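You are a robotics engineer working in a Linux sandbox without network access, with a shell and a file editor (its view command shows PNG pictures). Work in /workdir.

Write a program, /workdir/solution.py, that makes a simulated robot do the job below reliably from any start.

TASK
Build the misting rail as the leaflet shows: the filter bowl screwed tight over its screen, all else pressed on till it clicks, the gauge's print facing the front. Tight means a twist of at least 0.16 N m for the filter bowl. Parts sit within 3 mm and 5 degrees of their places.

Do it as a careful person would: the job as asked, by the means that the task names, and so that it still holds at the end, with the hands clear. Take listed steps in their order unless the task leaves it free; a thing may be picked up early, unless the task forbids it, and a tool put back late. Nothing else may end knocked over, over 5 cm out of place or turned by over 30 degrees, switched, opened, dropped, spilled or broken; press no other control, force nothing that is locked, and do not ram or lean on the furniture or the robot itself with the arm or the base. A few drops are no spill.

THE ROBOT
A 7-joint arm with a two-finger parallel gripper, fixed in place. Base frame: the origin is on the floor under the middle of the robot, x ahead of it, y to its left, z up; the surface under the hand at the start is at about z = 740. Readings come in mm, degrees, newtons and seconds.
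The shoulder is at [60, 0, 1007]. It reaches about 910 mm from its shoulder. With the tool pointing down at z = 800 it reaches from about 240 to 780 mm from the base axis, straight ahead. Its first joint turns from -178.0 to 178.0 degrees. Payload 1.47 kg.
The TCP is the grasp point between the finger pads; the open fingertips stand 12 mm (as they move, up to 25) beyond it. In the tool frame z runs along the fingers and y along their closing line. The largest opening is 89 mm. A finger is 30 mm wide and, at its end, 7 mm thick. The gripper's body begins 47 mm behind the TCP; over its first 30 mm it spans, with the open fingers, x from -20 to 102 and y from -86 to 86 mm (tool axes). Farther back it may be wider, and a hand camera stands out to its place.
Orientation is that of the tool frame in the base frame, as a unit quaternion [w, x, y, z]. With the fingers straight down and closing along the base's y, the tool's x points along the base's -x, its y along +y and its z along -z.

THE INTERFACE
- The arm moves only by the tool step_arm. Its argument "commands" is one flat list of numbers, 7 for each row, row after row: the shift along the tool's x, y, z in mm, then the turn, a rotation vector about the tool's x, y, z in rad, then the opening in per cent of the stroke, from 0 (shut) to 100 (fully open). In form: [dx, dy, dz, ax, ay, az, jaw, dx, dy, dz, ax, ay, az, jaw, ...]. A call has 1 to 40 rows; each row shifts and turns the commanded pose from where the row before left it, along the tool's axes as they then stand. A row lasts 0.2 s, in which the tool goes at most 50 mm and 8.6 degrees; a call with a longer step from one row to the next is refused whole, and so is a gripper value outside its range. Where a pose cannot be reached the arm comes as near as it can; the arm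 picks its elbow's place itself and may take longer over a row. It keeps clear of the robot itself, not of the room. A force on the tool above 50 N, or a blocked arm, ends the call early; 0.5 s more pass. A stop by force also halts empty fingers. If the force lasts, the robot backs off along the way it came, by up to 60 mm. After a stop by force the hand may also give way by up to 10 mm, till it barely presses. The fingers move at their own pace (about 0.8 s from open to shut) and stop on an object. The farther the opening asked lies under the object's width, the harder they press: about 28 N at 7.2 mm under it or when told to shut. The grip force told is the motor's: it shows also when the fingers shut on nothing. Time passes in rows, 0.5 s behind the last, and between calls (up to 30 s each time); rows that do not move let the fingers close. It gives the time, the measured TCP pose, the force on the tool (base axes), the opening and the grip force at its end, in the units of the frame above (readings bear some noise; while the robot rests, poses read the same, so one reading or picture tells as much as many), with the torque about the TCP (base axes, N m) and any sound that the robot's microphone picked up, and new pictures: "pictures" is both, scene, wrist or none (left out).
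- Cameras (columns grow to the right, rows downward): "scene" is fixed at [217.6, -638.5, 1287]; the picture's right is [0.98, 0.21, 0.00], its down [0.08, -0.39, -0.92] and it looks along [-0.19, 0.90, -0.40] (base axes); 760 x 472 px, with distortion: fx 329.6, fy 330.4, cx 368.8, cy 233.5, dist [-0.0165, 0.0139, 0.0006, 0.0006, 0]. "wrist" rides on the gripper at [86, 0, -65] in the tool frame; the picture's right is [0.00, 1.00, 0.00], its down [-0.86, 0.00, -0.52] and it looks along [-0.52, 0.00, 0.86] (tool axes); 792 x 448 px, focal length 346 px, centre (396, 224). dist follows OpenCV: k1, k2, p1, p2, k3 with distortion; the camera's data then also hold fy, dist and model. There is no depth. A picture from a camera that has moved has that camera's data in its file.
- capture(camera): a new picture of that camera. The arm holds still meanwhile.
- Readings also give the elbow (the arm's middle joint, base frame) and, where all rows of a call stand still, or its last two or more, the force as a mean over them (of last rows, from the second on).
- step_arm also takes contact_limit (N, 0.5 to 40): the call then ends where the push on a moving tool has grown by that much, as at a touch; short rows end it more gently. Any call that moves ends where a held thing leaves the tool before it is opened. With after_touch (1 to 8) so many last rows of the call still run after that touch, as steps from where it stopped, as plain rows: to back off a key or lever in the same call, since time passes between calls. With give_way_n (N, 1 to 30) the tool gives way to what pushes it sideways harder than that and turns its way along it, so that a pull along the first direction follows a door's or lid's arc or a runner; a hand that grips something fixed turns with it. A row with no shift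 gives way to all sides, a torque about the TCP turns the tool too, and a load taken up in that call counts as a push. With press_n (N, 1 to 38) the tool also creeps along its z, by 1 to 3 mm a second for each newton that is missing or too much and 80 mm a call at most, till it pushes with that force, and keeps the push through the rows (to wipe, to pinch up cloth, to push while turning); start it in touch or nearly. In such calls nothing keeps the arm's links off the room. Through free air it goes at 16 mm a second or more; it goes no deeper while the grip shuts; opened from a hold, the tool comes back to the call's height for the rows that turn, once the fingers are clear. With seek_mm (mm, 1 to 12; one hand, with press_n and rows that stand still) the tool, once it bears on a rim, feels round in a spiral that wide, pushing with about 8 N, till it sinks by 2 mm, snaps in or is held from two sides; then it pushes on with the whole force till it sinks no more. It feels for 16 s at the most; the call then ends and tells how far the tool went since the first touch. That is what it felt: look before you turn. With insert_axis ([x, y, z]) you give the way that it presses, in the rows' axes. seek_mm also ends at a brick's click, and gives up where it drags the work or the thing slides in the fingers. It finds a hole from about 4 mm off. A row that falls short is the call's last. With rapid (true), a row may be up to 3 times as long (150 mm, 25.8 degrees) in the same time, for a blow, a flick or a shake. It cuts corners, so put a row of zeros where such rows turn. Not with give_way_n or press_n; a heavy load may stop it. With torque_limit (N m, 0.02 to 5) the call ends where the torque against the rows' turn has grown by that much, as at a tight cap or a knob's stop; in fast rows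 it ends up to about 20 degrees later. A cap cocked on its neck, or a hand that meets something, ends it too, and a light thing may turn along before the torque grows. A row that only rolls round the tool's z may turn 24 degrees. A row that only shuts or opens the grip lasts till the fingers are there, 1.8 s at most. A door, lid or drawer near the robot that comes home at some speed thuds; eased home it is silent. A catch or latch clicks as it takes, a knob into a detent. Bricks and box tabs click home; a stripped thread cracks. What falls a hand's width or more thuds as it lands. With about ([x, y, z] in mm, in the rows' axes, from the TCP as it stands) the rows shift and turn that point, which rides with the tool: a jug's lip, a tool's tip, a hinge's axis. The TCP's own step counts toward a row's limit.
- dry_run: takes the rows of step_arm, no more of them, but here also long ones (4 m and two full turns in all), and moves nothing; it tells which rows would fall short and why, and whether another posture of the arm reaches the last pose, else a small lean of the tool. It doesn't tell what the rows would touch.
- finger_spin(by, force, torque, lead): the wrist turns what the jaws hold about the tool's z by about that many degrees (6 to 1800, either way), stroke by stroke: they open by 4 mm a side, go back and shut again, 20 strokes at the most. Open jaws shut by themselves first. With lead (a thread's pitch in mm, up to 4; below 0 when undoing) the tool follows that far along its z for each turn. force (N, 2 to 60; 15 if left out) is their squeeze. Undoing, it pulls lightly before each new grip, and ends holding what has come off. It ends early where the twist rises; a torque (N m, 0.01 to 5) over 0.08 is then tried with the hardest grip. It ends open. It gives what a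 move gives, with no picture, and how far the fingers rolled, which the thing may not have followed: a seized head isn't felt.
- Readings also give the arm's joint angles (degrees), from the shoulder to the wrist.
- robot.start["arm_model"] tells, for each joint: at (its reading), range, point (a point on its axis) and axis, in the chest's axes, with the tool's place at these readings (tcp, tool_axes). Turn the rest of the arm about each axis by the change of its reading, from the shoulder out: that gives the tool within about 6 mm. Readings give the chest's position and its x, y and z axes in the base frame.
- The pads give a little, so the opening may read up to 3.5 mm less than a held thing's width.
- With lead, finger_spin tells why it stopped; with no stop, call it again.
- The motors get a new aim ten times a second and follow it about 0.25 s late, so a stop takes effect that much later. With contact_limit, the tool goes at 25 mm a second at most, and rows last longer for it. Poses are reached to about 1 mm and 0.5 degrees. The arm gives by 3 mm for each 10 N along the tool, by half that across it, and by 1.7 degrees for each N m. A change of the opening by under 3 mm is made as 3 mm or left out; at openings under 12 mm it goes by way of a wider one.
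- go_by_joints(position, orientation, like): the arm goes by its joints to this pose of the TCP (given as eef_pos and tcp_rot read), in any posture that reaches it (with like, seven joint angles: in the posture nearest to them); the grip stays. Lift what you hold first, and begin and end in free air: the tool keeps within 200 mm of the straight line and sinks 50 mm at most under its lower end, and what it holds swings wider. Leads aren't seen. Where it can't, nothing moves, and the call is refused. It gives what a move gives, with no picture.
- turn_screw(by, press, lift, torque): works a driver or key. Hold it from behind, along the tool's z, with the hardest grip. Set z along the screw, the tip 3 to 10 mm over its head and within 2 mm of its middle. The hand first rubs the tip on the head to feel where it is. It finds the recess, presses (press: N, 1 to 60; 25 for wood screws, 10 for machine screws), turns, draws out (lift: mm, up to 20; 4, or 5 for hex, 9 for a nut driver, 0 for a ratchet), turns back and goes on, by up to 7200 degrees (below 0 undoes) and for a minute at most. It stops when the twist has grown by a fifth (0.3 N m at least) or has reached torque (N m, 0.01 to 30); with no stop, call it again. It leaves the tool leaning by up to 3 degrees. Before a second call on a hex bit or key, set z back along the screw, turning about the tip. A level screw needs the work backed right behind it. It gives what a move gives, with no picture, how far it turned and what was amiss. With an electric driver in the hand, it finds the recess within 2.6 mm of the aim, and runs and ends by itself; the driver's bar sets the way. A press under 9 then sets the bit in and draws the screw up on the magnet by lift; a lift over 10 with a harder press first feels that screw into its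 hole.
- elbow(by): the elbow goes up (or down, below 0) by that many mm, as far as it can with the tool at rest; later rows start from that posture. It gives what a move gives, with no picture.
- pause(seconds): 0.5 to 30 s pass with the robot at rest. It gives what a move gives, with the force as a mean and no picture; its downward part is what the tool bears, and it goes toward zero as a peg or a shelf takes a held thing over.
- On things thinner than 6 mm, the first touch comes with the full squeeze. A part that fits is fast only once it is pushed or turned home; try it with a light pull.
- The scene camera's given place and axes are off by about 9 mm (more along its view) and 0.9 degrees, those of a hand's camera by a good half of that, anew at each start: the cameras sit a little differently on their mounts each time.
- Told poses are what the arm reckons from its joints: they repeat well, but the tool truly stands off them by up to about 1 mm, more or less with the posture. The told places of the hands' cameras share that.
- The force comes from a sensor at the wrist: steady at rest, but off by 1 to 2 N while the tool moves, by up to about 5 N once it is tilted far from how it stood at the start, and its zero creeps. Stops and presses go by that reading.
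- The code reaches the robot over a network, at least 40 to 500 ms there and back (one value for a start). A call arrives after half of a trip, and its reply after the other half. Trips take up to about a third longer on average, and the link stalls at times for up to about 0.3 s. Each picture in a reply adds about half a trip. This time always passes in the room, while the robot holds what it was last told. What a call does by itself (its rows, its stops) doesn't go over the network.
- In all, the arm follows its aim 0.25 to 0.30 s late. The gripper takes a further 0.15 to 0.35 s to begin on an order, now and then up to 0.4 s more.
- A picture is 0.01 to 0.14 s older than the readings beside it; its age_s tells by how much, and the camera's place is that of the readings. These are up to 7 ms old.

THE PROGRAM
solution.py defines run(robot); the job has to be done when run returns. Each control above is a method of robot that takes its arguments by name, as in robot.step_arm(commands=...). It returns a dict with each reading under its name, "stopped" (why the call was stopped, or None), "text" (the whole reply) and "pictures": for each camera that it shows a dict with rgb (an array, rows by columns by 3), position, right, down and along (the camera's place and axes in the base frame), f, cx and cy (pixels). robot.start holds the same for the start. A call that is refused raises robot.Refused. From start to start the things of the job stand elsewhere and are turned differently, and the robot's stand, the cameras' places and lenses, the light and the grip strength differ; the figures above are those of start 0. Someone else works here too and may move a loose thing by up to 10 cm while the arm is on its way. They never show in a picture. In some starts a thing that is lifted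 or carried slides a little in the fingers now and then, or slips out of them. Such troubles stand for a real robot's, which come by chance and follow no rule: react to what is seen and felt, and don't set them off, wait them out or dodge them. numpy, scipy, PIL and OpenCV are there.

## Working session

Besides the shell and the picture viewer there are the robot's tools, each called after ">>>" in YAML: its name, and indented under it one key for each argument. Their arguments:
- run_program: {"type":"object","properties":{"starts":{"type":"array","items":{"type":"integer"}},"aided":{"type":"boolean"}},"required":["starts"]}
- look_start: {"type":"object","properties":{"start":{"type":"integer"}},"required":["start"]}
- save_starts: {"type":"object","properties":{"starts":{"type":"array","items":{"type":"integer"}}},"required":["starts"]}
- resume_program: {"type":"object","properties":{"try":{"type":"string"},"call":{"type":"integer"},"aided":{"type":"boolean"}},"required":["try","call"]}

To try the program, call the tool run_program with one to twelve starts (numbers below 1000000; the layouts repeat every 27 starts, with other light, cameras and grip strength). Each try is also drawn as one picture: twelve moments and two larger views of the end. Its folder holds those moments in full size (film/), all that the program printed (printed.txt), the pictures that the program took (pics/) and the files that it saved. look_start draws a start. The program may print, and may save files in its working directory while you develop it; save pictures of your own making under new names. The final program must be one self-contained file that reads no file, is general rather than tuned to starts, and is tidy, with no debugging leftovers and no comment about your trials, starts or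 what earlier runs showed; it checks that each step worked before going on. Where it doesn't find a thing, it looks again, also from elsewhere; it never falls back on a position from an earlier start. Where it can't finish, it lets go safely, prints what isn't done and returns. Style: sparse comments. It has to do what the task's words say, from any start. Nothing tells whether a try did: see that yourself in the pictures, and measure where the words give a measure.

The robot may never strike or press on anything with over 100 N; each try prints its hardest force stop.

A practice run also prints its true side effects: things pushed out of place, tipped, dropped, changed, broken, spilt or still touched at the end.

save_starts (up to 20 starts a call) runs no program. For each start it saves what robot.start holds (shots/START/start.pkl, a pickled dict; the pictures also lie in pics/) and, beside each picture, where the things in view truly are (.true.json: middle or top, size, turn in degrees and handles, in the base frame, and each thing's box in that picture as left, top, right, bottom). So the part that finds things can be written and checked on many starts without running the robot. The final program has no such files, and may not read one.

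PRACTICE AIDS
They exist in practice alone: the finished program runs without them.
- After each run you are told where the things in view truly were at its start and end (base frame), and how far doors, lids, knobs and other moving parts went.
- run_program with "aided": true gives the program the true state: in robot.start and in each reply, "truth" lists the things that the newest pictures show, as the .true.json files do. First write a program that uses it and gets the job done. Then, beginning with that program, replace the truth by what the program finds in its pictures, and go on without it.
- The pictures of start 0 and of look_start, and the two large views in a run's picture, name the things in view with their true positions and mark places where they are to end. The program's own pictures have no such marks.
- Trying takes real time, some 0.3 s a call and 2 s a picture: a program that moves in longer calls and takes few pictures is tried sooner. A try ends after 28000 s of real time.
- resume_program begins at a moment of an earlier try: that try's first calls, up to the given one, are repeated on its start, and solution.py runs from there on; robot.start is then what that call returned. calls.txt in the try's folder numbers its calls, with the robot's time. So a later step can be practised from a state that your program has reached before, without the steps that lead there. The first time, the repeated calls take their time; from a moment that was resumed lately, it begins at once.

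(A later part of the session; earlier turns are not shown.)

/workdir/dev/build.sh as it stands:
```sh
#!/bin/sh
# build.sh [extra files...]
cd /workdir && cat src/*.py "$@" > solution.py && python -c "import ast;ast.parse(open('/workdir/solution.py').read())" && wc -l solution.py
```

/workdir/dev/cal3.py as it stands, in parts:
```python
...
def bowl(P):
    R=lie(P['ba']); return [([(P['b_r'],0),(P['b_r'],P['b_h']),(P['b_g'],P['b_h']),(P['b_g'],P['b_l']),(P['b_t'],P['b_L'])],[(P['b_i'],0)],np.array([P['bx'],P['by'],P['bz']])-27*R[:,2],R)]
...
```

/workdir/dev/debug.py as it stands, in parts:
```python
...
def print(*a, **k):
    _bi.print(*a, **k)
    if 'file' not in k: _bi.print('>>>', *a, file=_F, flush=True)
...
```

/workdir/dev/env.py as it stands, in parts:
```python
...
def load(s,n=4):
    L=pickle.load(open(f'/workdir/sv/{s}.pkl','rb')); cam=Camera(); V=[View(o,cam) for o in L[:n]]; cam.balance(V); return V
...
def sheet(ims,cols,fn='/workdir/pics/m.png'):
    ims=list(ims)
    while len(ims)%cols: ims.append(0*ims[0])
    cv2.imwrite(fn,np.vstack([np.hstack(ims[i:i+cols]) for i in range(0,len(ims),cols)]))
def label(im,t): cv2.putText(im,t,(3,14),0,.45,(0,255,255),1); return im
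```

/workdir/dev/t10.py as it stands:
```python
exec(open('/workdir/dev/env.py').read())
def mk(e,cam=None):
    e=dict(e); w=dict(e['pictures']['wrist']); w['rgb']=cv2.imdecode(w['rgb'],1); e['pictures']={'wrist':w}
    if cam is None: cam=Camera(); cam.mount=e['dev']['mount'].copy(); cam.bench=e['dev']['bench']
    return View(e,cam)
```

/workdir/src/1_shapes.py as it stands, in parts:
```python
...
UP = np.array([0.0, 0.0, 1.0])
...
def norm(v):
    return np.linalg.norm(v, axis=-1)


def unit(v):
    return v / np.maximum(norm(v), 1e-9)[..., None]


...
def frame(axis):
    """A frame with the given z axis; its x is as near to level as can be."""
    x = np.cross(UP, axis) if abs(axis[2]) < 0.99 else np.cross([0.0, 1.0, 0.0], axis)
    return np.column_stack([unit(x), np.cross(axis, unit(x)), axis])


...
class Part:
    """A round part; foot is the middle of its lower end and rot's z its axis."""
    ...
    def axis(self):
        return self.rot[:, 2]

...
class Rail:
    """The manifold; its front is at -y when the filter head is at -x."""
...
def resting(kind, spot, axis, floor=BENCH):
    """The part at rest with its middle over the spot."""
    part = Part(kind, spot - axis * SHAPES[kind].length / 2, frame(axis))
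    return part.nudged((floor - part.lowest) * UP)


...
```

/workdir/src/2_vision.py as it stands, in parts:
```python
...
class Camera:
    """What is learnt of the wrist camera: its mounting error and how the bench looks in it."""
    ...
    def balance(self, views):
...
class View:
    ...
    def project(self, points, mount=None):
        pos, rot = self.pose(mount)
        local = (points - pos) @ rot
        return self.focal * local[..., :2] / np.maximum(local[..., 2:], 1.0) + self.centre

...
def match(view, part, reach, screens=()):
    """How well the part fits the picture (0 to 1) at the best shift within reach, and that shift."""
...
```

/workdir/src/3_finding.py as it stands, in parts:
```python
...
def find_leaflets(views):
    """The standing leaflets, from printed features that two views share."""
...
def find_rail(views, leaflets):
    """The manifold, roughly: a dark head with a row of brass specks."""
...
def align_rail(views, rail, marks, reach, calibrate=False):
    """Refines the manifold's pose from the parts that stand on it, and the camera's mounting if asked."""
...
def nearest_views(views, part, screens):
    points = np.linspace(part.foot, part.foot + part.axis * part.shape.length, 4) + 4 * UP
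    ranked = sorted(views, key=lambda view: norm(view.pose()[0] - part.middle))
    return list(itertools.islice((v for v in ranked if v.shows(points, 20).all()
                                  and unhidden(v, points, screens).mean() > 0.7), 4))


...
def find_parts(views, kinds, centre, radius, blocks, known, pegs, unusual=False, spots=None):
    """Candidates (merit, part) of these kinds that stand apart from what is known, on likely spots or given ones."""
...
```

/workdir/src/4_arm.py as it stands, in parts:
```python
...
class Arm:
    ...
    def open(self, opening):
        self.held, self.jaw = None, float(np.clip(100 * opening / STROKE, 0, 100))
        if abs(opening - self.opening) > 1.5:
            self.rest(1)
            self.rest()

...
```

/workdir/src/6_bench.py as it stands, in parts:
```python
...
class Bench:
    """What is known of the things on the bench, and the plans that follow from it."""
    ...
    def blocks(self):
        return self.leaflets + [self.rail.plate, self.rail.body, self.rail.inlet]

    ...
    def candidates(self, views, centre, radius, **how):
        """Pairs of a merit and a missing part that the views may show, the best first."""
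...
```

```bash
cd /workdir && cat > dev/t24.py <<'EOF'
exec(open('/workdir/dev/t10.py').read())
import re
for d in sorted(glob.glob('/workdir/runs/05[0234]*'))+sorted(glob.glob('/workdir/runs/04[679]*')):
    try: L=pickle.load(open(d+'/L.pkl','rb')); log=open(d+'/log.txt').read()
    except Exception as e: continue
    ms=list(re.finditer(r'sight  -> \(([\d.]+) filter bowl@\[([^\]]*)\](?:/\[([^\]]*)\])?\) #(\d+)',log))
    if not ms or not ms[0][3]: continue
    m=ms[0]; foot=np.array(m[2].split(),float); ax=unit(np.array(m[3].split(','),float)); p=Part('filter bowl',foot,frame(ax))
    S=[e for e in L if 'survey' in e['dev']['who'] and not e['dev']['loose']]
    e0=[e for e in L if e['dev']['loose']][0]
    cam=Camera(); cam.mount=e0['dev']['mount'].copy(); cam.bench=e0['dev']['bench']
    V=[mk(e,cam) for e in S]; b=Bench(None); b.rail=Rail(*e0['dev']['rail'])
    found=find_parts(V,['filter bowl'],b.rail.origin,750,b.blocks(),[],[])
    found.sort(key=lambda f:-f[0]); mm,q=found[0]
    print(d[-12:],f'{mm:.2f} d {norm(q.middle-p.middle):.1f} dot {q.axis@p.axis:.2f}', [round(f[0],2) for f in found[1:3]],flush=True)
EOF
timeout 570 python3 dev/t24.py
```

```text
050_start226 0.59 d 1.1 dot 1.00 [np.float64(0.38), np.float64(0.38)]
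050_start227 0.50 d 0.2 dot 1.00 [np.float64(0.39), np.float64(0.38)]
050_start228 0.55 d 1.5 dot 1.00 [np.float64(0.55), np.float64(0.4)]
050_start230 0.56 d 1.0 dot 1.00 [np.float64(0.38), np.float64(0.34)]
052_start233 0.53 d 2.2 dot 1.00 [np.float64(0.35), np.float64(0.26)]
052_start234 0.48 d 0.8 dot 1.00 [np.float64(0.45), np.float64(0.39)]
052_start236 0.58 d 0.9 dot 1.00 [np.float64(0.34), np.float64(0.34)]
052_start237 0.60 d 0.6 dot 1.00 [np.float64(0.6), np.float64(0.45)]
052_start238 0.50 d 1.2 dot 1.00 [np.float64(0.31), np.float64(0.26)]
053_start239 0.51 d 1.5 dot 1.00 [np.float64(0.51), np.float64(0.4)]
053_start241 0.52 d 1.2 dot 1.00 [np.float64(0.38), np.float64(0.37)]
053_start243 0.64 d 0.4 dot 1.00 [np.float64(0.29), np.float64(0.28)]
053_start245 0.54 d 1.4 dot 1.00 [np.float64(0.36), np.float64(0.34)]
054_start248 0.57 d 1.3 dot 1.00 [np.float64(0.38), np.float64(0.33)]
054_start249 0.55 d 39.6 dot -1.00 [np.float64(0.43), np.float64(0.38)]
054_start250 0.49 d 1.3 dot 1.00 [np.float64(0.48), np.float64(0.39)]
054_start251 0.54 d 1.0 dot 1.00 [np.float64(0.38), np.float64(0.36)]
054_start252 0.51 d 1.7 dot 1.00 [np.float64(0.39), np.float64(0.32)]
046_start206 0.54 d 220.2 dot 0.00 [np.float64(0.52), np.float64(0.37)]
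046_start207 0.48 d 1.0 dot 1.00 [np.float64(0.37), np.float64(0.36)]
046_start209 0.56 d 0.5 dot 1.00 [np.float64(0.56), np.float64(0.33)]
046_start210 0.53 d 1.9 dot 1.00 [np.float64(0.53), np.float64(0.39)]
046_start211 0.49 d 1.0 dot 1.00 [np.float64(0.36), np.float64(0.33)]
046_start212 0.55 d 0.7 dot 1.00 [np.float64(0.55), np.float64(0.44)]
047_start214 0.49 d 0.7 dot 1.00 [np.float64(0.39), np.float64(0.37)]
047_start216 0.55 d 1.3 dot 1.00 [np.float64(0.45), np.float64(0.32)]
047_start217 0.58 d 30.8 dot 0.00 [np.float64(0.57), np.float64(0.41)]
047_start218 0.52 d 1.7 dot 1.00 [np.float64(0.42), np.float64(0.39)]
049_start221 0.57 d 1.0 dot 1.00 [np.float64(0.39), np.float64(0.33)]
049_start222 0.57 d 1.0 dot 1.00 [np.float64(0.57), np.float64(0.38)]
049_start223 0.48 d 1.9 dot 1.00 [np.float64(0.38), np.float64(0.33)]
049_start224 0.53 d 1.0 dot 1.00 [np.float64(0.39), np.float64(0.37)]
049_start225 0.55 d 1.9 dot 1.00 [np.float64(0.55), np.float64(0.39)]
```

```bash
cd /workdir && for r in 046_start206 047_start217; do echo == $r; grep -E "bowl|Setback" runs/$r/log.txt | head -8 | cut -c1-220; done; python3 - <<'EOF'
exec(open('/workdir/dev/t10.py').read())
d='/workdir/runs/046_start206'; L=pickle.load(open(d+'/L.pkl','rb'))
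S=[e for e in L if 'survey' in e['dev']['who'] and not e['dev']['loose']]
e0=[e for e in L if e['dev']['loose']][0]
print([(q[0],q[1].round()) for q in e0['dev']['loose']])
cam=Camera(); cam.mount=e0['dev']['mount'].copy(); cam.bench=e0['dev']['bench']
V=[mk(e,cam) for e in S]; b=Bench(None); b.rail=Rail(*e0['dev']['rail'])
for m,p in b.candidates(V,b.rail.origin,750): print(f'{m:.2f}',p.kind,p.foot,p.axis)
EOF
```

```text
== 046_start206
[140] plan (filter bowl@[378.3 465.1 759.3]/[0.16, 0.99, 0.0] filter bowl@[724.7 129.  777. ] ()) -> (hold(60,w38,c0.4) . . filter bowl@[384. 468. 740.])  
[154] sight  -> (0.60 filter bowl@[377.6 466.1 759.3]/[0.17, 0.99, 0.0]) #21 
[199] set_down  -> None filter bowl@[383.4 468.5 740. ] 
[199] plan (filter bowl@[383.4 468.5 740. ] filter bowl@[724.7 129.  777. ] ()) -> (hold(0,w38,c0.4) . . None)  
[205] sight  -> (0.62 filter bowl@[382.5 468.9 740. ]) #23 
== 047_start217
[223] plan (filter bowl@[687.6 582.6 740. ] filter bowl@[632.6 402.9 777. ] ()) -> (hold(45,w38,c0.4) . . filter bowl@[456. 468. 740.])  
>>> Setback: the filter bowl is not where it was seen.
[271] examine (filter bowl@[756.8 562.5 740. ] 0.51) -> (0.54 filter bowl@[757.3 562.2 740. ]) #29 4s
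[271] plan (filter bowl@[757.3 562.2 740. ] filter bowl@[632.6 402.9 777. ] ()) -> None  
[271] plan_drag (filter bowl@[757.3 562.2 740. ]) -> (. ([745.9 555.6 817.9] .) [-39.  -22.5   0. ])  2s
>>> Setback: the filter bowl had to be dragged clear.
[347] examine (filter bowl@[757.5 594.5 759.3]/[-0.87, -0.5, 0.0] 0.52) -> (0.49 filter bowl@[757.8 594.7 759.3]/[-0.87, -0.5, 0.0]) #35 4s
[347] plan (filter bowl@[757.8 594.7 759.3]/[-0.87, -0.5, 0.0] filter bowl@[632.6 402.9 777. ] ()) -> None  5s
[('pressure gauge', array([297., 293., 740.])), ('valve wheel', array([271., 570., 740.])), ('filter screen', array([264., 454., 740.])), ('long riser', array([476., 138., 755.])), ('long riser', array([441., 164., 755.])), ('orange nozzle', array([550., 158., 750.])), ('orange nozzle', array([412., 365., 750.])), ('short riser', array([511., 112., 755.])), ('blue nozzle', array([542., -43., 750.])), ('short riser', array([547.,  85., 755.])), ('blue nozzle', array([636.,  27., 750.])), ('filter bowl', array([378., 465., 759.]))]
0.79 pressure gauge [297.25 293.32 740.  ] [0. 0. 1.]
0.74 valve wheel [270.77 570.05 740.  ] [0. 0. 1.]
0.71 filter screen [263.96 454.24 740.  ] [0. 0. 1.]
0.70 long riser [475.79 138.33 755.  ] [0. 0. 1.]
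0.64 long riser [441.05 164.47 755.  ] [0. 0. 1.]
0.61 orange nozzle [550.02 157.95 750.  ] [ 0.96 -0.29  0.  ]
0.61 orange nozzle [411.77 365.05 750.  ] [-0.08  1.    0.  ]
0.57 short riser [511.17 112.2  755.  ] [0. 0. 1.]
0.56 blue nozzle [542.23 -43.08 750.  ] [0.04 1.   0.  ]
0.54 short riser [546.69  84.6  755.  ] [0. 0. 1.]
0.54 filter bowl [295.12 290.59 740.  ] [0. 0. 1.]
0.52 filter bowl [378.34 465.05 759.3 ] [0.16 0.99 0.  ]
0.52 blue nozzle [636.15  26.99 750.  ] [-0.95  0.31  0.  ]
0.39 filter screen [389.81 471.91 740.  ] [0. 0. 1.]
0.37 filter bowl [-11.28 558.53 740.  ] [0. 0. 1.]
0.36 filter screen [292.74 300.48 740.  ] [0. 0. 1.]
0.32 pressure gauge [-15.14 561.94 740.  ] [0. 0. 1.]
0.32 filter screen [-19.5  561.17 740.  ] [0. 0. 1.]
0.29 short riser [426.45 164.1  755.  ] [0. 0. 1.]
0.27 long riser [511.39 113.89 755.  ] [0. 0. 1.]
0.26 long riser [545.89  85.52 755.  ] [0. 0. 1.]
0.25 pressure gauge [481.91 774.08 740.  ] [0. 0. 1.]
0.24 short riser [468.26 132.04 755.  ] [0. 0. 1.]
0.24 filter bowl [ 526.96 -194.73  759.3 ] [ 0.68 -0.74  0.  ]
0.23 filter bowl [ 68.58 698.55 759.3 ] [0.5  0.86 0.  ]
0.23 filter bowl [273.72 456.55 759.3 ] [-0.75 -0.66  0.  ]
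0.21 filter bowl [477.26 764.78 759.3 ] [0.51 0.86 0.  ]
0.21 pressure gauge [260.82 443.16 740.  ] [0. 0. 1.]
0.21 filter screen [458.02 822.15 740.  ] [0. 0. 1.]
0.20 filter bowl [923.87 240.76 759.3 ] [-0.69 -0.72  0.  ]
0.20 filter screen [ 515.54 -209.23  740.  ] [0. 0. 1.]
0.20 pressure gauge [380.09 480.4  740.  ] [0. 0. 1.]
0.19 filter bowl [123.84 709.34 759.3 ] [-0.71  0.7   0.  ]
0.17 filter screen [943.49 203.15 740.  ] [0. 0. 1.]
0.16 filter bowl [498.66 830.76 740.  ] [0. 0. 1.]
0.14 filter screen [128.63 731.36 740.  ] [0. 0. 1.]
0.13 filter screen [ 86.56 709.44 740.  ] [0. 0. 1.]
```

```bash
cd /workdir && dev/build.sh dev/debug.py && awk 'length>120' src/*.py; cat dev/sum.py
```

```text
2312 solution.py
import sys,re,glob
import numpy as np
for d in sorted(glob.glob(f'/workdir/runs/{sys.argv[1]}_start*'),key=lambda d:int(d.split('start')[1])):
    L=open(d+'/log.txt').read().splitlines(); print('==',d.split('/')[-1],L[-1], 'refusals',sum('refusal' in l for l in L),'setdowns',sum('set_down' in l[:20] for l in L))
    for i,l in enumerate(L):
        show='>>> S' in l or 'LOST' in l or 'press_on_top ' in l[:25] or 'Error' in l or ('caught' in l and 'False' in l) or 'plan_slide' in l or (' ! ' in l and 'snap None' not in l and 'torque asked' not in l and 'click None' not in l)
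        m=re.search(r'TRUTH.*d\(tool\) \[(.*)\] dz .* tilt (\d+) \(thought (\d+)',l)
        if m and (np.linalg.norm(np.array(m[1].split(),float))>2.8 or abs(int(m[2])-int(m[3]))>3): show=True; l+=L[i+1][6:]
        m=re.search(r'held #.*dmid\(tool\) \[(.*)\] tip (.*)',l)
        if m and (np.linalg.norm(np.array(m[1].split(),float))>2.8 or abs(float(m[2]))>3): show=True
        if show: print('  ',l[:int(sys.argv[2]) if len(sys.argv)>2 else 170])
```

>>> run_program:
  starts: [253,254,255,256,257,258,259]

```text
start 253: the program ran to its end; ended at 1038 s after 594 calls; force stops 0; side effects: none; picture: runs/055_start253/film.png
truly, at the start (base frame, mm): mist manifold middle [757.0, 119.0, 768.0], turned -79.0 degrees; filter screen middle [577.0, 408.0, 757.0], turned 154.0 degrees; filter bowl middle [732.0, 355.0, 759.0], turned 28.0 degrees; valve wheel middle [639.0, 342.0, 753.0], turned 73.0 degrees; pressure gauge middle [588.0, 270.0, 755.0], turned 31.0 degrees; long riser middle [611.0, 117.0, 808.0], turned -87.0 degrees; blue nozzle middle [860.0, -111.0, 750.0], turned 179.0 degrees; short riser middle [617.0, -15.0, 788.0], turned -87.0 degrees; orange nozzle middle [629.0, -116.0, 750.0], turned -148.0 degrees; short riser middle [615.0, 29.0, 788.0], turned -87.0 degrees; orange nozzle middle [540.0, -25.0, 750.0], turned -44.0 degrees; long riser middle [613.0, 73.0, 808.0], turned -87.0 degrees; blue nozzle middle [711.0, -100.0, 750.0], turned 35.0 degrees; peg strip middle [614.0, 51.0, 753.0], turned -87.0 degrees
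truly, at the end (base frame, mm): mist manifold middle [705.0, 124.0, 768.0], turned -79.0 degrees; filter screen middle [679.0, 253.0, 801.0], turned 139.0 degrees; filter bowl middle [680.0, 253.0, 804.0], turned -141.0 degrees; valve wheel middle [690.0, 199.0, 789.0], turned 24.0 degrees; pressure gauge middle [701.0, 145.0, 791.0], turned -79.0 degrees; long riser middle [711.0, 96.0, 830.0], turned -98.0 degrees; blue nozzle middle [736.0, -27.0, 885.0], turned -107.0 degrees; short riser middle [719.0, 55.0, 810.0], turned -76.0 degrees; orange nozzle middle [719.0, 55.0, 845.0], turned -166.0 degrees; short riser middle [727.0, 14.0, 810.0], turned -117.0 degrees; orange nozzle middle [727.0, 14.0, 845.0], turned -168.0 degrees; long riser middle [736.0, -27.0, 830.0], turned -97.0 degrees; blue nozzle middle [711.0, 96.0, 885.0], turned 141.0 degrees
Setback: the filter screen is not where it was seen.
The misting rail is built.

start 254: the program ran to its end; ended at 1040 s after 588 calls; force stops 0; side effects: none; picture: runs/055_start254/film.png
truly, at the start (base frame, mm): mist manifold middle [704.0, 225.0, 768.0], turned -90.0 degrees; filter screen middle [555.0, 351.0, 757.0], turned -143.0 degrees; filter bowl middle [746.0, 513.0, 759.0], turned 144.0 degrees; valve wheel middle [476.0, 528.0, 753.0], turned 25.0 degrees; pressure gauge middle [509.0, 416.0, 755.0], turned -135.0 degrees; long riser middle [517.0, 253.0, 808.0], turned -80.0 degrees; blue nozzle middle [440.0, -33.0, 750.0], turned -139.0 degrees; short riser middle [541.0, 123.0, 788.0], turned -80.0 degrees; orange nozzle middle [640.0, -39.0, 750.0], turned -104.0 degrees; short riser middle [533.0, 167.0, 788.0], turned -80.0 degrees; orange nozzle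 middle [455.0, 158.0, 750.0], turned 106.0 degrees; long riser middle [525.0, 210.0, 808.0], turned -80.0 degrees; blue nozzle middle [598.0, 198.0, 750.0], turned -95.0 degrees; peg strip middle [529.0, 188.0, 753.0], turned -80.0 degrees
truly, at the end (base frame, mm): mist manifold middle [675.0, 200.0, 768.0], turned -90.0 degrees; filter screen middle [674.0, 332.0, 801.0], turned -153.0 degrees; filter bowl middle [674.0, 332.0, 804.0], turned 45.0 degrees; valve wheel middle [675.0, 277.0, 789.0], turned 6.0 degrees; pressure gauge middle [675.0, 222.0, 791.0], turned -90.0 degrees; long riser middle [675.0, 172.0, 830.0], turned -89.0 degrees; blue nozzle middle [675.0, 172.0, 885.0], turned 129.0 degrees; short riser middle [676.0, 130.0, 810.0], turned -79.0 degrees; orange nozzle middle [676.0, 130.0, 845.0], turned 179.0 degrees; short riser middle [676.0, 88.0, 810.0], turned -108.0 degrees; orange nozzle middle [676.0, 88.0, 845.0], turned -121.0 degrees; long riser middle [676.0, 46.0, 830.0], turned -99.0 degrees; blue nozzle middle [677.0, 46.0, 885.0], turned 180.0 degrees
The misting rail is built.

start 255: the program ran to its end; ended at 1208 s after 638 calls; force stops 0; side effects: none; picture: runs/055_start255/film.png
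truly, at the start (base frame, mm): mist manifold middle [671.0, 325.0, 768.0], turned -83.0 degrees; filter screen middle [414.0, 510.0, 757.0], turned 158.0 degrees; filter bowl middle [594.0, 602.0, 759.0], turned 20.0 degrees; valve wheel middle [553.0, 444.0, 753.0], turned -168.0 degrees; pressure gauge middle [490.0, 515.0, 755.0], turned -161.0 degrees; long riser middle [428.0, 368.0, 808.0], turned -102.0 degrees; blue nozzle middle [490.0, 232.0, 750.0], turned 91.0 degrees; short riser middle [401.0, 239.0, 788.0], turned -102.0 degrees; orange nozzle middle [542.0, 249.0, 750.0], turned 32.0 degrees; short riser middle [410.0, 282.0, 788.0], turned -102.0 degrees; orange nozzle middle [582.0, -9.0, 750.0], turned 94.0 degrees; long riser middle [419.0, 325.0, 808.0], turned -102.0 degrees; blue nozzle middle [501.0, 4.0, 750.0], turned -105.0 degrees; peg strip middle [414.0, 303.0, 753.0], turned -102.0 degrees
truly, at the end (base frame, mm): mist manifold middle [641.0, 280.0, 768.0], turned -83.0 degrees; filter screen middle [624.0, 411.0, 801.0], turned 135.0 degrees; filter bowl middle [624.0, 411.0, 804.0], turned -79.0 degrees; valve wheel middle [631.0, 357.0, 789.0], turned 129.0 degrees; pressure gauge middle [638.0, 302.0, 791.0], turned -82.0 degrees; long riser middle [645.0, 252.0, 830.0], turned -123.0 degrees; blue nozzle middle [645.0, 252.0, 885.0], turned 116.0 degrees; short riser middle [650.0, 211.0, 810.0], turned -135.0 degrees; orange nozzle middle [656.0, 169.0, 845.0], turned -69.0 degrees; short riser middle [656.0, 169.0, 810.0], turned -143.0 degrees; orange nozzle middle [650.0, 211.0, 845.0], turned -162.0 degrees; long riser middle [661.0, 128.0, 830.0], turned 113.0 degrees; blue nozzle middle [661.0, 128.0, 885.0], turned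 -172.0 degrees
Setback: the filter bowl is not where it was seen.
Setback: the long riser left the fingers.
The misting rail is built.

start 256: the program ran to its end; ended at 900 s after 532 calls; force stops 0; side effects: none; picture: runs/055_start256/film.png
truly, at the start (base frame, mm): mist manifold middle [728.0, 108.0, 768.0], turned -86.0 degrees; filter screen middle [625.0, 455.0, 757.0], turned -82.0 degrees; filter bowl middle [682.0, 614.0, 767.0], turned -89.0 degrees; valve wheel middle [672.0, 474.0, 753.0], turned 165.0 degrees; pressure gauge middle [522.0, 548.0, 755.0], turned 20.0 degrees; long riser middle [616.0, 339.0, 808.0], turned -127.0 degrees; blue nozzle middle [570.0, 83.0, 750.0], turned -112.0 degrees; short riser middle [537.0, 234.0, 788.0], turned -127.0 degrees; orange nozzle middle [530.0, 155.0, 750.0], turned 109.0 degrees; short riser middle [564.0, 269.0, 788.0], turned -127.0 degrees; orange nozzle middle [521.0, 66.0, 750.0], turned 92.0 degrees; long riser middle [590.0, 304.0, 808.0], turned -127.0 degrees; blue nozzle middle [606.0, 24.0, 750.0], turned 3.0 degrees
truly, at the end (base frame, mm): mist manifold middle [728.0, 108.0, 768.0], turned -86.0 degrees; filter screen middle [719.0, 240.0, 801.0], turned -86.0 degrees; filter bowl middle [719.0, 240.0, 804.0], turned 8.0 degrees; valve wheel middle [723.0, 185.0, 789.0], turned -171.0 degrees; pressure gauge middle [727.0, 130.0, 791.0], turned -86.0 degrees; long riser middle [730.0, 81.0, 830.0], turned -154.0 degrees; blue nozzle middle [739.0, -45.0, 885.0], turned -104.0 degrees; short riser middle [733.0, 39.0, 810.0], turned -151.0 degrees; orange nozzle middle [733.0, 39.0, 845.0], turned -176.0 degrees; short riser middle [736.0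, -3.0, 810.0], turned 128.0 degrees; orange nozzle middle [736.0, -3.0, 845.0], turned -179.0 degrees; long riser middle [739.0, -45.0, 830.0], turned -162.0 degrees; blue nozzle middle [730.0, 80.0, 885.0], turned -141.0 degrees
The misting rail is built.

start 257: the program ran to its end; ended at 1206 s after 651 calls; force stops 0; side effects: none; picture: runs/055_start257/film.png
truly, at the start (base frame, mm): mist manifold middle [704.0, 158.0, 768.0], turned -94.0 degrees; filter screen middle [623.0, 333.0, 757.0], turned -24.0 degrees; filter bowl middle [644.0, 419.0, 759.0], turned 78.0 degrees; valve wheel middle [582.0, 151.0, 753.0], turned 158.0 degrees; pressure gauge middle [521.0, 266.0, 755.0], turned -22.0 degrees; long riser middle [513.0, 176.0, 808.0], turned -89.0 degrees; blue nozzle middle [591.0, 17.0, 750.0], turned 103.0 degrees; short riser middle [515.0, 44.0, 788.0], turned -89.0 degrees; orange nozzle middle [508.0, -156.0, 750.0], turned 128.0 degrees; short riser middle [515.0, 88.0, 788.0], turned -89.0 degrees; orange nozzle middle [497.0, -105.0, 750.0], turned -85.0 degrees; long riser middle [514.0, 132.0, 808.0], turned -89.0 degrees; blue nozzle middle [440.0, 33.0, 750.0], turned -168.0 degrees; peg strip middle [514.0, 110.0, 753.0], turned -89.0 degrees; blue seedling pot middle [528.0, 610.0, 787.0], turned 9.0 degrees
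truly, at the end (base frame, mm): mist manifold middle [687.0, 154.0, 768.0], turned -94.0 degrees; filter screen middle [695.0, 286.0, 801.0], turned -40.0 degrees; filter bowl middle [696.0, 286.0, 804.0], turned -31.0 degrees; valve wheel middle [692.0, 231.0, 789.0], turned 95.0 degrees; pressure gauge middle [689.0, 176.0, 791.0], turned -94.0 degrees; long riser middle [677.0, 1.0, 830.0], turned -112.0 degrees; blue nozzle middle [678.0, 1.0, 885.0], turned -94.0 degrees; short riser middle [683.0, 85.0, 810.0], turned -85.0 degrees; orange nozzle middle [683.0, 85.0, 845.0], turned -174.0 degrees; short riser middle [680.0, 43.0, 810.0], turned -112.0 degrees; orange nozzle middle [680.0, 43.0, 845.0], turned -94.0 degrees; long riser middle [686.0, 126.0, 830.0], turned -93.0 degrees; blue nozzle middle [686.0, 126.0, 885.0], turned -174.0 degrees
Setback: the filter screen is not where it was seen.
The misting rail is built.

start 258: the program ran to its end; ended at 995 s after 518 calls; force stops 0; side effects: none; picture: runs/055_start258/film.png
truly, at the start (base frame, mm): mist manifold middle [666.0, 78.0, 768.0], turned 97.0 degrees; filter screen middle [662.0, 475.0, 757.0], turned 73.0 degrees; filter bowl middle [601.0, 431.0, 767.0], turned -84.0 degrees; valve wheel middle [698.0, 354.0, 753.0], turned -119.0 degrees; pressure gauge middle [613.0, 355.0, 755.0], turned 42.0 degrees; long riser middle [465.0, 215.0, 808.0], turned -92.0 degrees; blue nozzle middle [523.0, 269.0, 750.0], turned 27.0 degrees; short riser middle [460.0, 83.0, 788.0], turned -92.0 degrees; orange nozzle middle [485.0, -53.0, 750.0], turned 172.0 degrees; short riser middle [462.0, 127.0, 788.0], turned -92.0 degrees; orange nozzle middle [417.0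, -8.0, 750.0], turned -77.0 degrees; long riser middle [463.0, 171.0, 808.0], turned -92.0 degrees; blue nozzle middle [576.0, 196.0, 750.0], turned 99.0 degrees; peg strip middle [462.0, 149.0, 753.0], turned -92.0 degrees
truly, at the end (base frame, mm): mist manifold middle [665.0, 78.0, 768.0], turned 96.0 degrees; filter screen middle [679.0, -53.0, 801.0], turned 19.0 degrees; filter bowl middle [680.0, -53.0, 804.0], turned -117.0 degrees; valve wheel middle [673.0, 2.0, 789.0], turned 116.0 degrees; pressure gauge middle [667.0, 56.0, 791.0], turned 96.0 degrees; long riser middle [662.0, 106.0, 830.0], turned -114.0 degrees; blue nozzle middle [662.0, 106.0, 885.0], turned -173.0 degrees; short riser middle [657.0, 148.0, 810.0], turned -95.0 degrees; orange nozzle middle [657.0, 148.0, 845.0], turned 174.0 degrees; short riser middle [652.0, 189.0, 810.0], turned -105.0 degrees; orange nozzle middle [652.0, 189.0, 845.0], turned -173.0 degrees; long riser middle [647.0, 231.0, 830.0], turned -82.0 degrees; blue nozzle middle [648.0, 231.0, 885.0], turned 129.0 degrees
Setback: the valve wheel left the fingers.
The misting rail is built.

start 259: the program ran to its end; ended at 2752 s after 1007 calls; force stops 0; side effects: none; picture: runs/055_start259/film.png
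truly, at the start (base frame, mm): mist manifold middle [608.0, 194.0, 768.0], turned -102.0 degrees; filter screen middle [405.0, 380.0, 757.0], turned -87.0 degrees; filter bowl middle [601.0, 456.0, 767.0], turned -117.0 degrees; valve wheel middle [446.0, 208.0, 753.0], turned 57.0 degrees; pressure gauge middle [466.0, 352.0, 755.0], turned 126.0 degrees; long riser middle [411.0, 119.0, 808.0], turned -96.0 degrees; blue nozzle middle [595.0, -78.0, 750.0], turned 67.0 degrees; short riser middle [397.0, -12.0, 788.0], turned -96.0 degrees; orange nozzle middle [470.0, -11.0, 750.0], turned 114.0 degrees; short riser middle [402.0, 31.0, 788.0], turned -96.0 degrees; orange nozzle middle [471.0, -127.0, 750.0], turned -31.0 degrees; long riser middle [407.0, 75.0, 808.0], turned -96.0 degrees; blue nozzle middle [453.0, -75.0, 750.0], turned 162.0 degrees; peg strip middle [404.0, 53.0, 753.0], turned -96.0 degrees
truly, at the end (base frame, mm): mist manifold middle [608.0, 194.0, 768.0], turned -102.0 degrees; filter screen middle [405.0, 380.0, 757.0], turned -87.0 degrees; filter bowl middle [601.0, 456.0, 767.0], turned -117.0 degrees; valve wheel middle [446.0, 208.0, 753.0], turned 57.0 degrees; pressure gauge middle [466.0, 352.0, 755.0], turned 126.0 degrees; long riser middle [411.0, 119.0, 808.0], turned -96.0 degrees; blue nozzle middle [595.0, -78.0, 750.0], turned 67.0 degrees; short riser middle [397.0, -12.0, 788.0], turned -96.0 degrees; orange nozzle middle [470.0, -11.0, 750.0], turned 114.0 degrees; short riser middle [402.0, 31.0, 788.0], turned -96.0 degrees; orange nozzle middle [471.0, -127.0, 750.0], turned -31.0 degrees; long riser middle [407.0, 75.0, 808.0], turned -96.0 degrees; blue nozzle middle [453.0, -75.0, 750.0], turned 162.0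 degrees
Setback: the filter screen was not found.
Setback: the filter screen was not found.
Setback: the filter screen was not found.
Setback: the filter screen was not found.
Setback: the filter screen was not found.
Setback: the filter screen was not found.
Setback: the filter screen was not found.
Setback: the filter screen was not found.
Setback: the filter screen was not found.
Setback: the filter screen was not found.
Not fitted: filter screen, filter bowl, valve wheel, pressure gauge, short riser, short riser, long riser, long riser, orange nozzle, orange nozzle, blue nozzle, blue nozzle
```

```bash
cd /workdir && head -30 runs/055_start259/log.txt | cut -c1-220; python3 dev/sum.py 055 150 | grep -v "was not found"; python3 - <<'EOF'
exec(open('/workdir/dev/t10.py').read())
d='/workdir/runs/055_start259'; L=pickle.load(open(d+'/L.pkl','rb'))
S=[e for e in L if 'survey' in e['dev']['who'] and not e['dev']['loose']]
e0=[e for e in L if e['dev']['loose']][0]
print([(q[0],q[1].round()) for q in e0['dev']['loose']])
cam=Camera(); cam.mount=e0['dev']['mount'].copy(); cam.bench=e0['dev']['bench']; print(cam.bench, cam.mount)
V=[mk(e,cam) for e in S]; b=Bench(None); b.rail=Rail(*e0['dev']['rail'])
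for m,p in b.candidates(V,b.rail.origin,750)[:18]: print(f'{m:.2f}',p.kind,p.foot,p.axis)
sc=resting('filter screen',np.array([405,380,757.]),UP)
nv=nearest_views(V,sc,[])
print([match(v,sc,4) for v in nv])
ims=[label(cv2.resize((255*(v.rgb[...,::-1]/255.)**.8).astype(np.uint8),None,fx=1,fy=1),str(V.index(v))) for v in nv]
sheet(ims,2)
EOF
```

```text
[70] adopt  -> None ['filter screen', 'filter bowl', 'valve wheel', 'pressure gauge', 'short riser', 'long riser', 'orange nozzle', 'blue nozzle'] 
[155] adopt  -> None ['filter screen', 'filter bowl', 'valve wheel', 'pressure gauge', 'short riser', 'long riser', 'orange nozzle', 'blue nozzle'] 
[155] survey () -> None rail [611.6 192.9 262.4] mount [56.1 28.2 -1.8  4.6 -9.9 -7.4] lf 2 spots 363 missing ['filter screen', 'filter bowl', 'valve wheel', 'pressure gauge', 'short riser', 'long riser', 'orange nozzle'
[263] examine (orange nozzle@[478.8   0.2 760.7]/[-0.3, 0.65, -0.69] 0.68) -> (0.48 orange nozzle@[474.6 -27.2 750. ]/[-0.47, 0.88, 0.0]) #48 2s
[263] adopt  -> None ['filter screen', 'filter bowl', 'valve wheel', 'pressure gauge', 'short riser', 'long riser', 'orange nozzle', 'blue nozzle'] 
[278] examine (blue nozzle@[477.9 -63.2 760.7]/[-0.68, 0.24, -0.69] 0.35) -> (0.49 blue nozzle@[466.7 -82.2 750. ]/[-0.95, 0.31, 0.0]) #51 2s
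[278] adopt  -> None ['filter screen', 'filter bowl', 'valve wheel', 'pressure gauge', 'short riser', 'long riser', 'orange nozzle', 'blue nozzle'] 
[292] examine (orange nozzle@[ 496.  -111.5  760.7]/[-0.64, 0.33, -0.69] 0.33) -> (0.55 orange nozzle@[ 458.  -125.1  750. ]/[0.93, -0.37, 0.0]) #54 
[292] adopt  -> None ['filter screen', 'filter bowl', 'valve wheel', 'pressure gauge', 'short riser', 'long riser', 'blue nozzle'] 
[308] examine (blue nozzle@[610.2 -49.6 760.7]/[0.32, 0.64, -0.69] 0.32) -> (0.00 None) #57 
[308] adopt  -> None ['filter screen', 'filter bowl', 'valve wheel', 'pressure gauge', 'short riser', 'long riser', 'blue nozzle'] 
[402] examine (blue nozzle@[452.4 -56.3 760.7]/[0.68, 0.23, -0.69] 0.63) -> (0.47 blue nozzle@[468.9 -78.8 750. ]/[-0.95, 0.3, 0.0]) #74 2s
[402] adopt  -> None ['filter screen', 'filter bowl', 'valve wheel', 'pressure gauge', 'short riser', 'long riser', 'blue nozzle'] 
[416] examine (filter screen@[483.  -54.4 749.6]/[-1.0, 0.09, 0.0] 0.33) -> (0.24 filter screen@[462.7 -18.7 749.6]/[-0.9, -0.43, 0.0]) #77 
[416] adopt  -> None ['filter screen', 'filter bowl', 'valve wheel', 'pressure gauge', 'short riser', 'long riser', 'blue nozzle'] 
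[431] examine (pressure gauge@[448.2 388.  740. ] 0.31) -> (0.35 pressure gauge@[465.  373.9 748.3]/[0.11, -0.8, 0.59]) #80 
[431] adopt  -> None ['filter screen', 'filter bowl', 'valve wheel', 'pressure gauge', 'short riser', 'long riser', 'blue nozzle'] 
[445] examine (long riser@[434.  118.1 748.4]/[-0.89, 0.46, 0.0] 0.30) -> (0.20 long riser@[410.8 122.6 740. ]) #83 
[445] adopt  -> None ['filter screen', 'filter bowl', 'valve wheel', 'pressure gauge', 'short riser', 'long riser', 'blue nozzle'] 
>>> Setback: the filter screen was not found.
[544] examine (filter bowl@[411.7  67.6 759.3]/[0.99, 0.15, 0.0] 0.35) -> (0.18 filter bowl@[409.7  85.2 759.3]/[-0.99, -0.12, 0.0]) #99 
[544] adopt  -> None ['filter screen', 'filter bowl', 'valve wheel', 'pressure gauge', 'short riser', 'long riser', 'blue nozzle'] 
[558] examine (short riser@[432.7  88.6 748.4]/[-0.02, -1.0, 0.0] 0.31) -> (0.17 short riser@[440.9 102.8 748.4]/[-0.01, -1.0, 0.0]) #102 
[558] adopt  -> None ['filter screen', 'filter bowl', 'valve wheel', 'pressure gauge', 'short riser', 'long riser', 'blue nozzle'] 
[573] examine (blue nozzle@[610.  -48.9 760.7]/[0.36, 0.62, -0.69] 0.27) -> (-0.03 None) #105 
[573] adopt  -> None ['filter screen', 'filter bowl', 'valve wheel', 'pressure gauge', 'short riser', 'long riser', 'blue nozzle'] 
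[588] examine (valve wheel@[437.4 231.5 740. ] 0.26) -> (0.65 valve wheel@[450.1 207.3 740. ]) #108 3s
[588] adopt  -> None ['filter screen', 'filter bowl', 'pressure gauge', 'short riser', 'long riser', 'blue nozzle'] 
[687] examine (blue nozzle@[452.9 -56.5 760.7]/[0.68, 0.23, -0.69] 0.57) -> (0.43 blue nozzle@[469.  -78.7 750. ]/[-0.95, 0.3, 0.0]) #125 
[687] adopt  -> None ['filter screen', 'filter bowl', 'pressure gauge', 'short riser', 'long riser', 'blue nozzle'] 
== 055_start253 [1038] END done 12 cpu 74 refusals 4 setdowns 2
   [95] plan_slide (696.00) -> ([-55.  10.   0.] () .)  
   >>> Setback: the filter screen is not where it was seen.
== 055_start254 [1040] END done 12 cpu 59 refusals 4 setdowns 3
   [99] plan_slide (696.00) -> ([-30. -35.   0.] () .)  
== 055_start255 [1208] END done 12 cpu 88 refusals 1 setdowns 3
   [102] plan_slide (696.00) -> ([-25. -60.   0.] () .)  
   >>> Setback: the filter bowl is not where it was seen.
   [793]    ! thud the held thing left the tool; the commanded pose is now the measured one
   [793]   LOST long riser from [418.1 325.  906.3] at [605.6 130.2 973.9] ['run', 'build', 'next_step', 'fit', 'carry', 'travel', 'swing'] asp_force: 20
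   >>> Setback: the long riser left the fingers.
== 055_start256 [900] END done 12 cpu 52 refusals 1 setdowns 2
== 055_start257 [1206] END done 12 cpu 69 refusals 2 setdowns 2
   [108] plan_slide (696.00) -> ([-20.  -5.   0.] () .)  
   >>> Setback: the filter screen is not where it was seen.
   [1058]   held #61 n1 m0.78 dmid(tool) [-2.3  0.7  3.5] tip -12.3
   [1062]   held #62 n2 m0.76 dmid(tool) [-2.5  0.7  3.6] tip -12.2
   [1084] caught  -> False z 882.0 
   [1102] caught  -> False z 882.2 
   [1118] caught  -> False z 881.6 
   [1136] caught  -> False z 881.1 
   [1154] caught  -> False z 880.9 
   [1171] caught  -> False z 882.6 
== 055_start258 [995] END done 12 cpu 62 refusals 2 setdowns 0
   [315]    ! None the held thing left the tool; the commanded pose is now the measured one
   [315]   LOST valve wheel from [690.6 349.3 857.4] at [696.2 107.9 856.4] ['run', 'build', 'next_step', 'fit', 'carry', 'travel', 'swing'] rasp_force: 
   >>> Setback: the valve wheel left the fingers.
== 055_start259 [2752] END done 0 cpu 1540 refusals 0 setdowns 0
[('orange nozzle', array([475., -27., 750.]))]
[130. 125. 118.] [56.13 28.23 -1.78  4.55 -9.87 -7.42]
0.28 filter bowl [ 439.63 -195.65  759.3 ] [-0.14  0.99  0.  ]
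0.27 filter bowl [573.55 181.43 759.3 ] [-0.97  0.24  0.  ]
0.26 filter bowl [588.36 277.49 759.3 ] [-1.    0.05  0.  ]
0.25 long riser [ 743.15 -564.13  755.  ] [0. 0. 1.]
0.25 blue nozzle [610.84 -51.75 750.  ] [0.42 0.91 0.  ]
0.23 filter bowl [520.86 798.4  759.3 ] [-0.16  0.99  0.  ]
0.21 filter screen [508.25 815.3  740.  ] [0. 0. 1.]
0.20 short riser [ 725.58 -561.51  755.  ] [0. 0. 1.]
0.20 filter bowl [540.01 128.21 759.3 ] [ 0.77 -0.64  0.  ]
0.20 orange nozzle [ 480.51 -104.49  750.  ] [ 0.95 -0.32  0.  ]
0.19 filter bowl [460.82 188.06 740.  ] [0. 0. 1.]
0.19 valve wheel [446.83 198.1  740.  ] [0. 0. 1.]
0.19 filter screen [559.26 170.81 740.  ] [0. 0. 1.]
0.18 filter screen [549.44 119.06 740.  ] [0. 0. 1.]
0.18 filter bowl [463.32 -68.97 759.3 ] [0.17 0.99 0.  ]
0.16 blue nozzle [466.36 -67.96 750.  ] [0.42 0.91 0.  ]
0.16 filter bowl [ 537.44 -187.32  759.3 ] [-0.5   0.86  0.  ]
0.15 pressure gauge [459.53 -45.49 740.  ] [0. 0. 1.]
[(0.13228446924364493, array([5., 4.])), (0.16493173825436444, array([-3., -4.])), (0.13992728533918453, array([-3., -2.])), (0.09114875482977834, array([ 3., -3.]))]
```

View /workdir/pics/m.png

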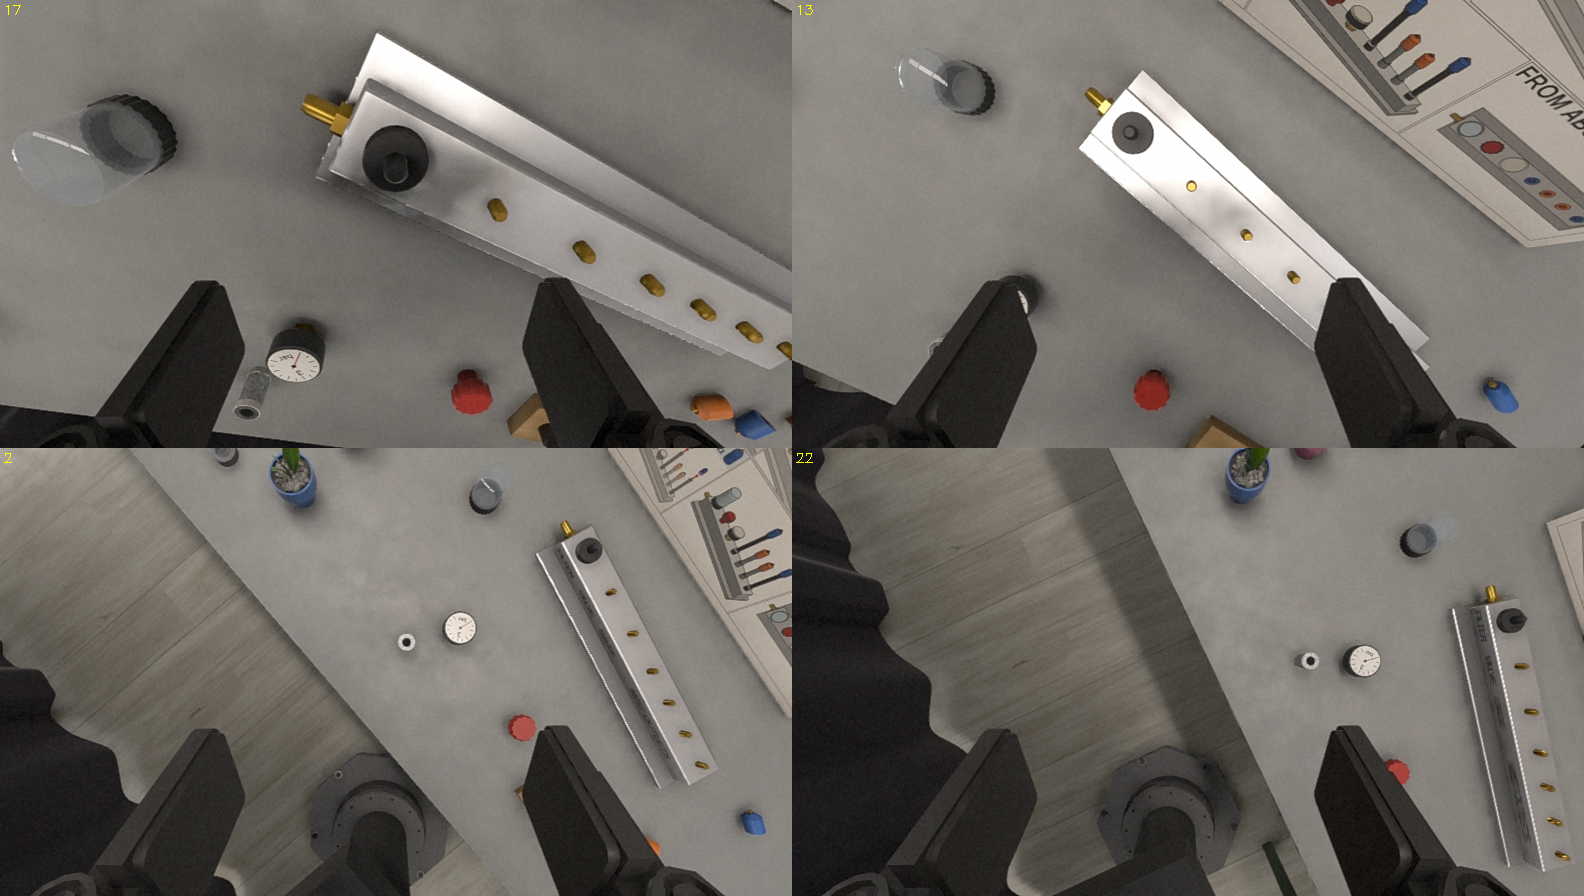

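```bash
cd /workdir && cat > dev/t25.py <<'EOF'
exec(open('/workdir/dev/t10.py').read())
d='/workdir/runs/055_start259'; L=pickle.load(open(d+'/L.pkl','rb'))
for i,e in enumerate(L[:20]): print(i,e['dev']['who'][-3:],e['dev']['mount'])
cam=Camera()
V=[mk(e,cam) for e in L[:12]]; cam.balance(V)
lf=find_leaflets(V); rough=find_rail(V,lf); print(rough.pose)
C=[mk(e,cam) for e in L[12:15]]
ims=[]
for v in C:
    im=(255*(v.rgb[...,::-1]/255.)**.8).astype(np.uint8).copy()
    for p in rough.stations:
        m,sh=match(v,p,17); print(m,sh)
        c=v.project(p.middle); cv2.circle(im,tuple(int(x) for x in c),3,(0,255,0),-1)
        if m: cv2.circle(im,tuple(int(x) for x in c+sh),3,(0,0,255) if m>.3 else (255,0,0),-1)
    ims.append(im); print()
sheet(ims,2)
r=align_rail(C,rough,rough.stations,17,calibrate=True); print(r.pose,cam.mount)
EOF
python3 dev/t25.py; grep -h "survey" runs/0[45]*/log.txt | sed 's/.*mount \[\([^]]*\)\].*/\1/' | python3 -c "
import sys,numpy as np
a=np.array([l.split() for l in sys.stdin if len(l.split())==6],float); a=a[np.abs(a[:,0])<40]; print(len(a),a.std(0).round(2),np.abs(a).max(0))"
```

```text
0 ['survey', 'sweep', 'look'] [0. 0. 0. 0. 0. 0.]
1 ['survey', 'sweep', 'look'] [0. 0. 0. 0. 0. 0.]
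2 ['survey', 'sweep', 'look'] [0. 0. 0. 0. 0. 0.]
3 ['survey', 'sweep', 'look'] [0. 0. 0. 0. 0. 0.]
4 ['survey', 'sweep', 'look'] [0. 0. 0. 0. 0. 0.]
5 ['survey', 'sweep', 'look'] [0. 0. 0. 0. 0. 0.]
6 ['survey', 'sweep', 'look'] [0. 0. 0. 0. 0. 0.]
7 ['survey', 'sweep', 'look'] [0. 0. 0. 0. 0. 0.]
8 ['survey', 'sweep', 'look'] [0. 0. 0. 0. 0. 0.]
9 ['survey', 'sweep', 'look'] [0. 0. 0. 0. 0. 0.]
10 ['survey', 'sweep', 'look'] [0. 0. 0. 0. 0. 0.]
11 ['survey', 'sweep', 'look'] [0. 0. 0. 0. 0. 0.]
12 ['survey', 'sweep', 'look'] [0. 0. 0. 0. 0. 0.]
13 ['survey', 'look_at', 'look'] [0. 0. 0. 0. 0. 0.]
14 ['survey', 'look_at', 'look'] [0. 0. 0. 0. 0. 0.]
15 ['survey', 'look_at', 'look'] [0. 0. 0. 0. 0. 0.]
16 ['survey', 'look_at', 'look'] [ 58.37  30.81  -1.44   4.97 -10.56  -6.57]
17 ['survey', 'look_at', 'look'] [ 58.37  30.81  -1.44   4.97 -10.56  -6.57]
18 ['survey', 'look_at', 'look'] [ 58.37  30.81  -1.44   4.97 -10.56  -6.57]
19 ['survey', 'sweep', 'look'] [56.13 28.23 -1.78  4.55 -9.87 -7.42]
[613.91 203.85 258.  ]
0.744248336808572 [1.   1.09]
None [0. 0.]
None [0. 0.]
None [0. 0.]
None [0. 0.]
None [0. 0.]
0.5810182371088803 [ 6.29 -1.1 ]

0.7283789171935802 [3.51 3.51]
0.8284457066663151 [4.46 3.35]
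0.73641100217411 [4.34 3.25]
0.7245266036371028 [5.29 3.18]
0.2350229029968537 [-18.67  21.78]
None [0. 0.]
None [0. 0.]

0.770439082230478 [  0.   -16.77]
0.6803461642092322 [  0.   -19.01]
0.669403519744383 [  0.   -21.69]
0.6858319238872943 [-10.27  25.59]
0.6714494081123759 [-10.    22.22]
0.7078342092764772 [-12.14  26.7 ]
0.7510803140567952 [-13.71  31.09]

[623.86 208.91 258.49] [ -1.66 -10.37  -1.96   0.51  -0.24  -0.33]
76 [2.94 3.39 6.87 0.34 0.27 0.34] [ 7.   9.1 16.3  1.1  1.   0.9]
```

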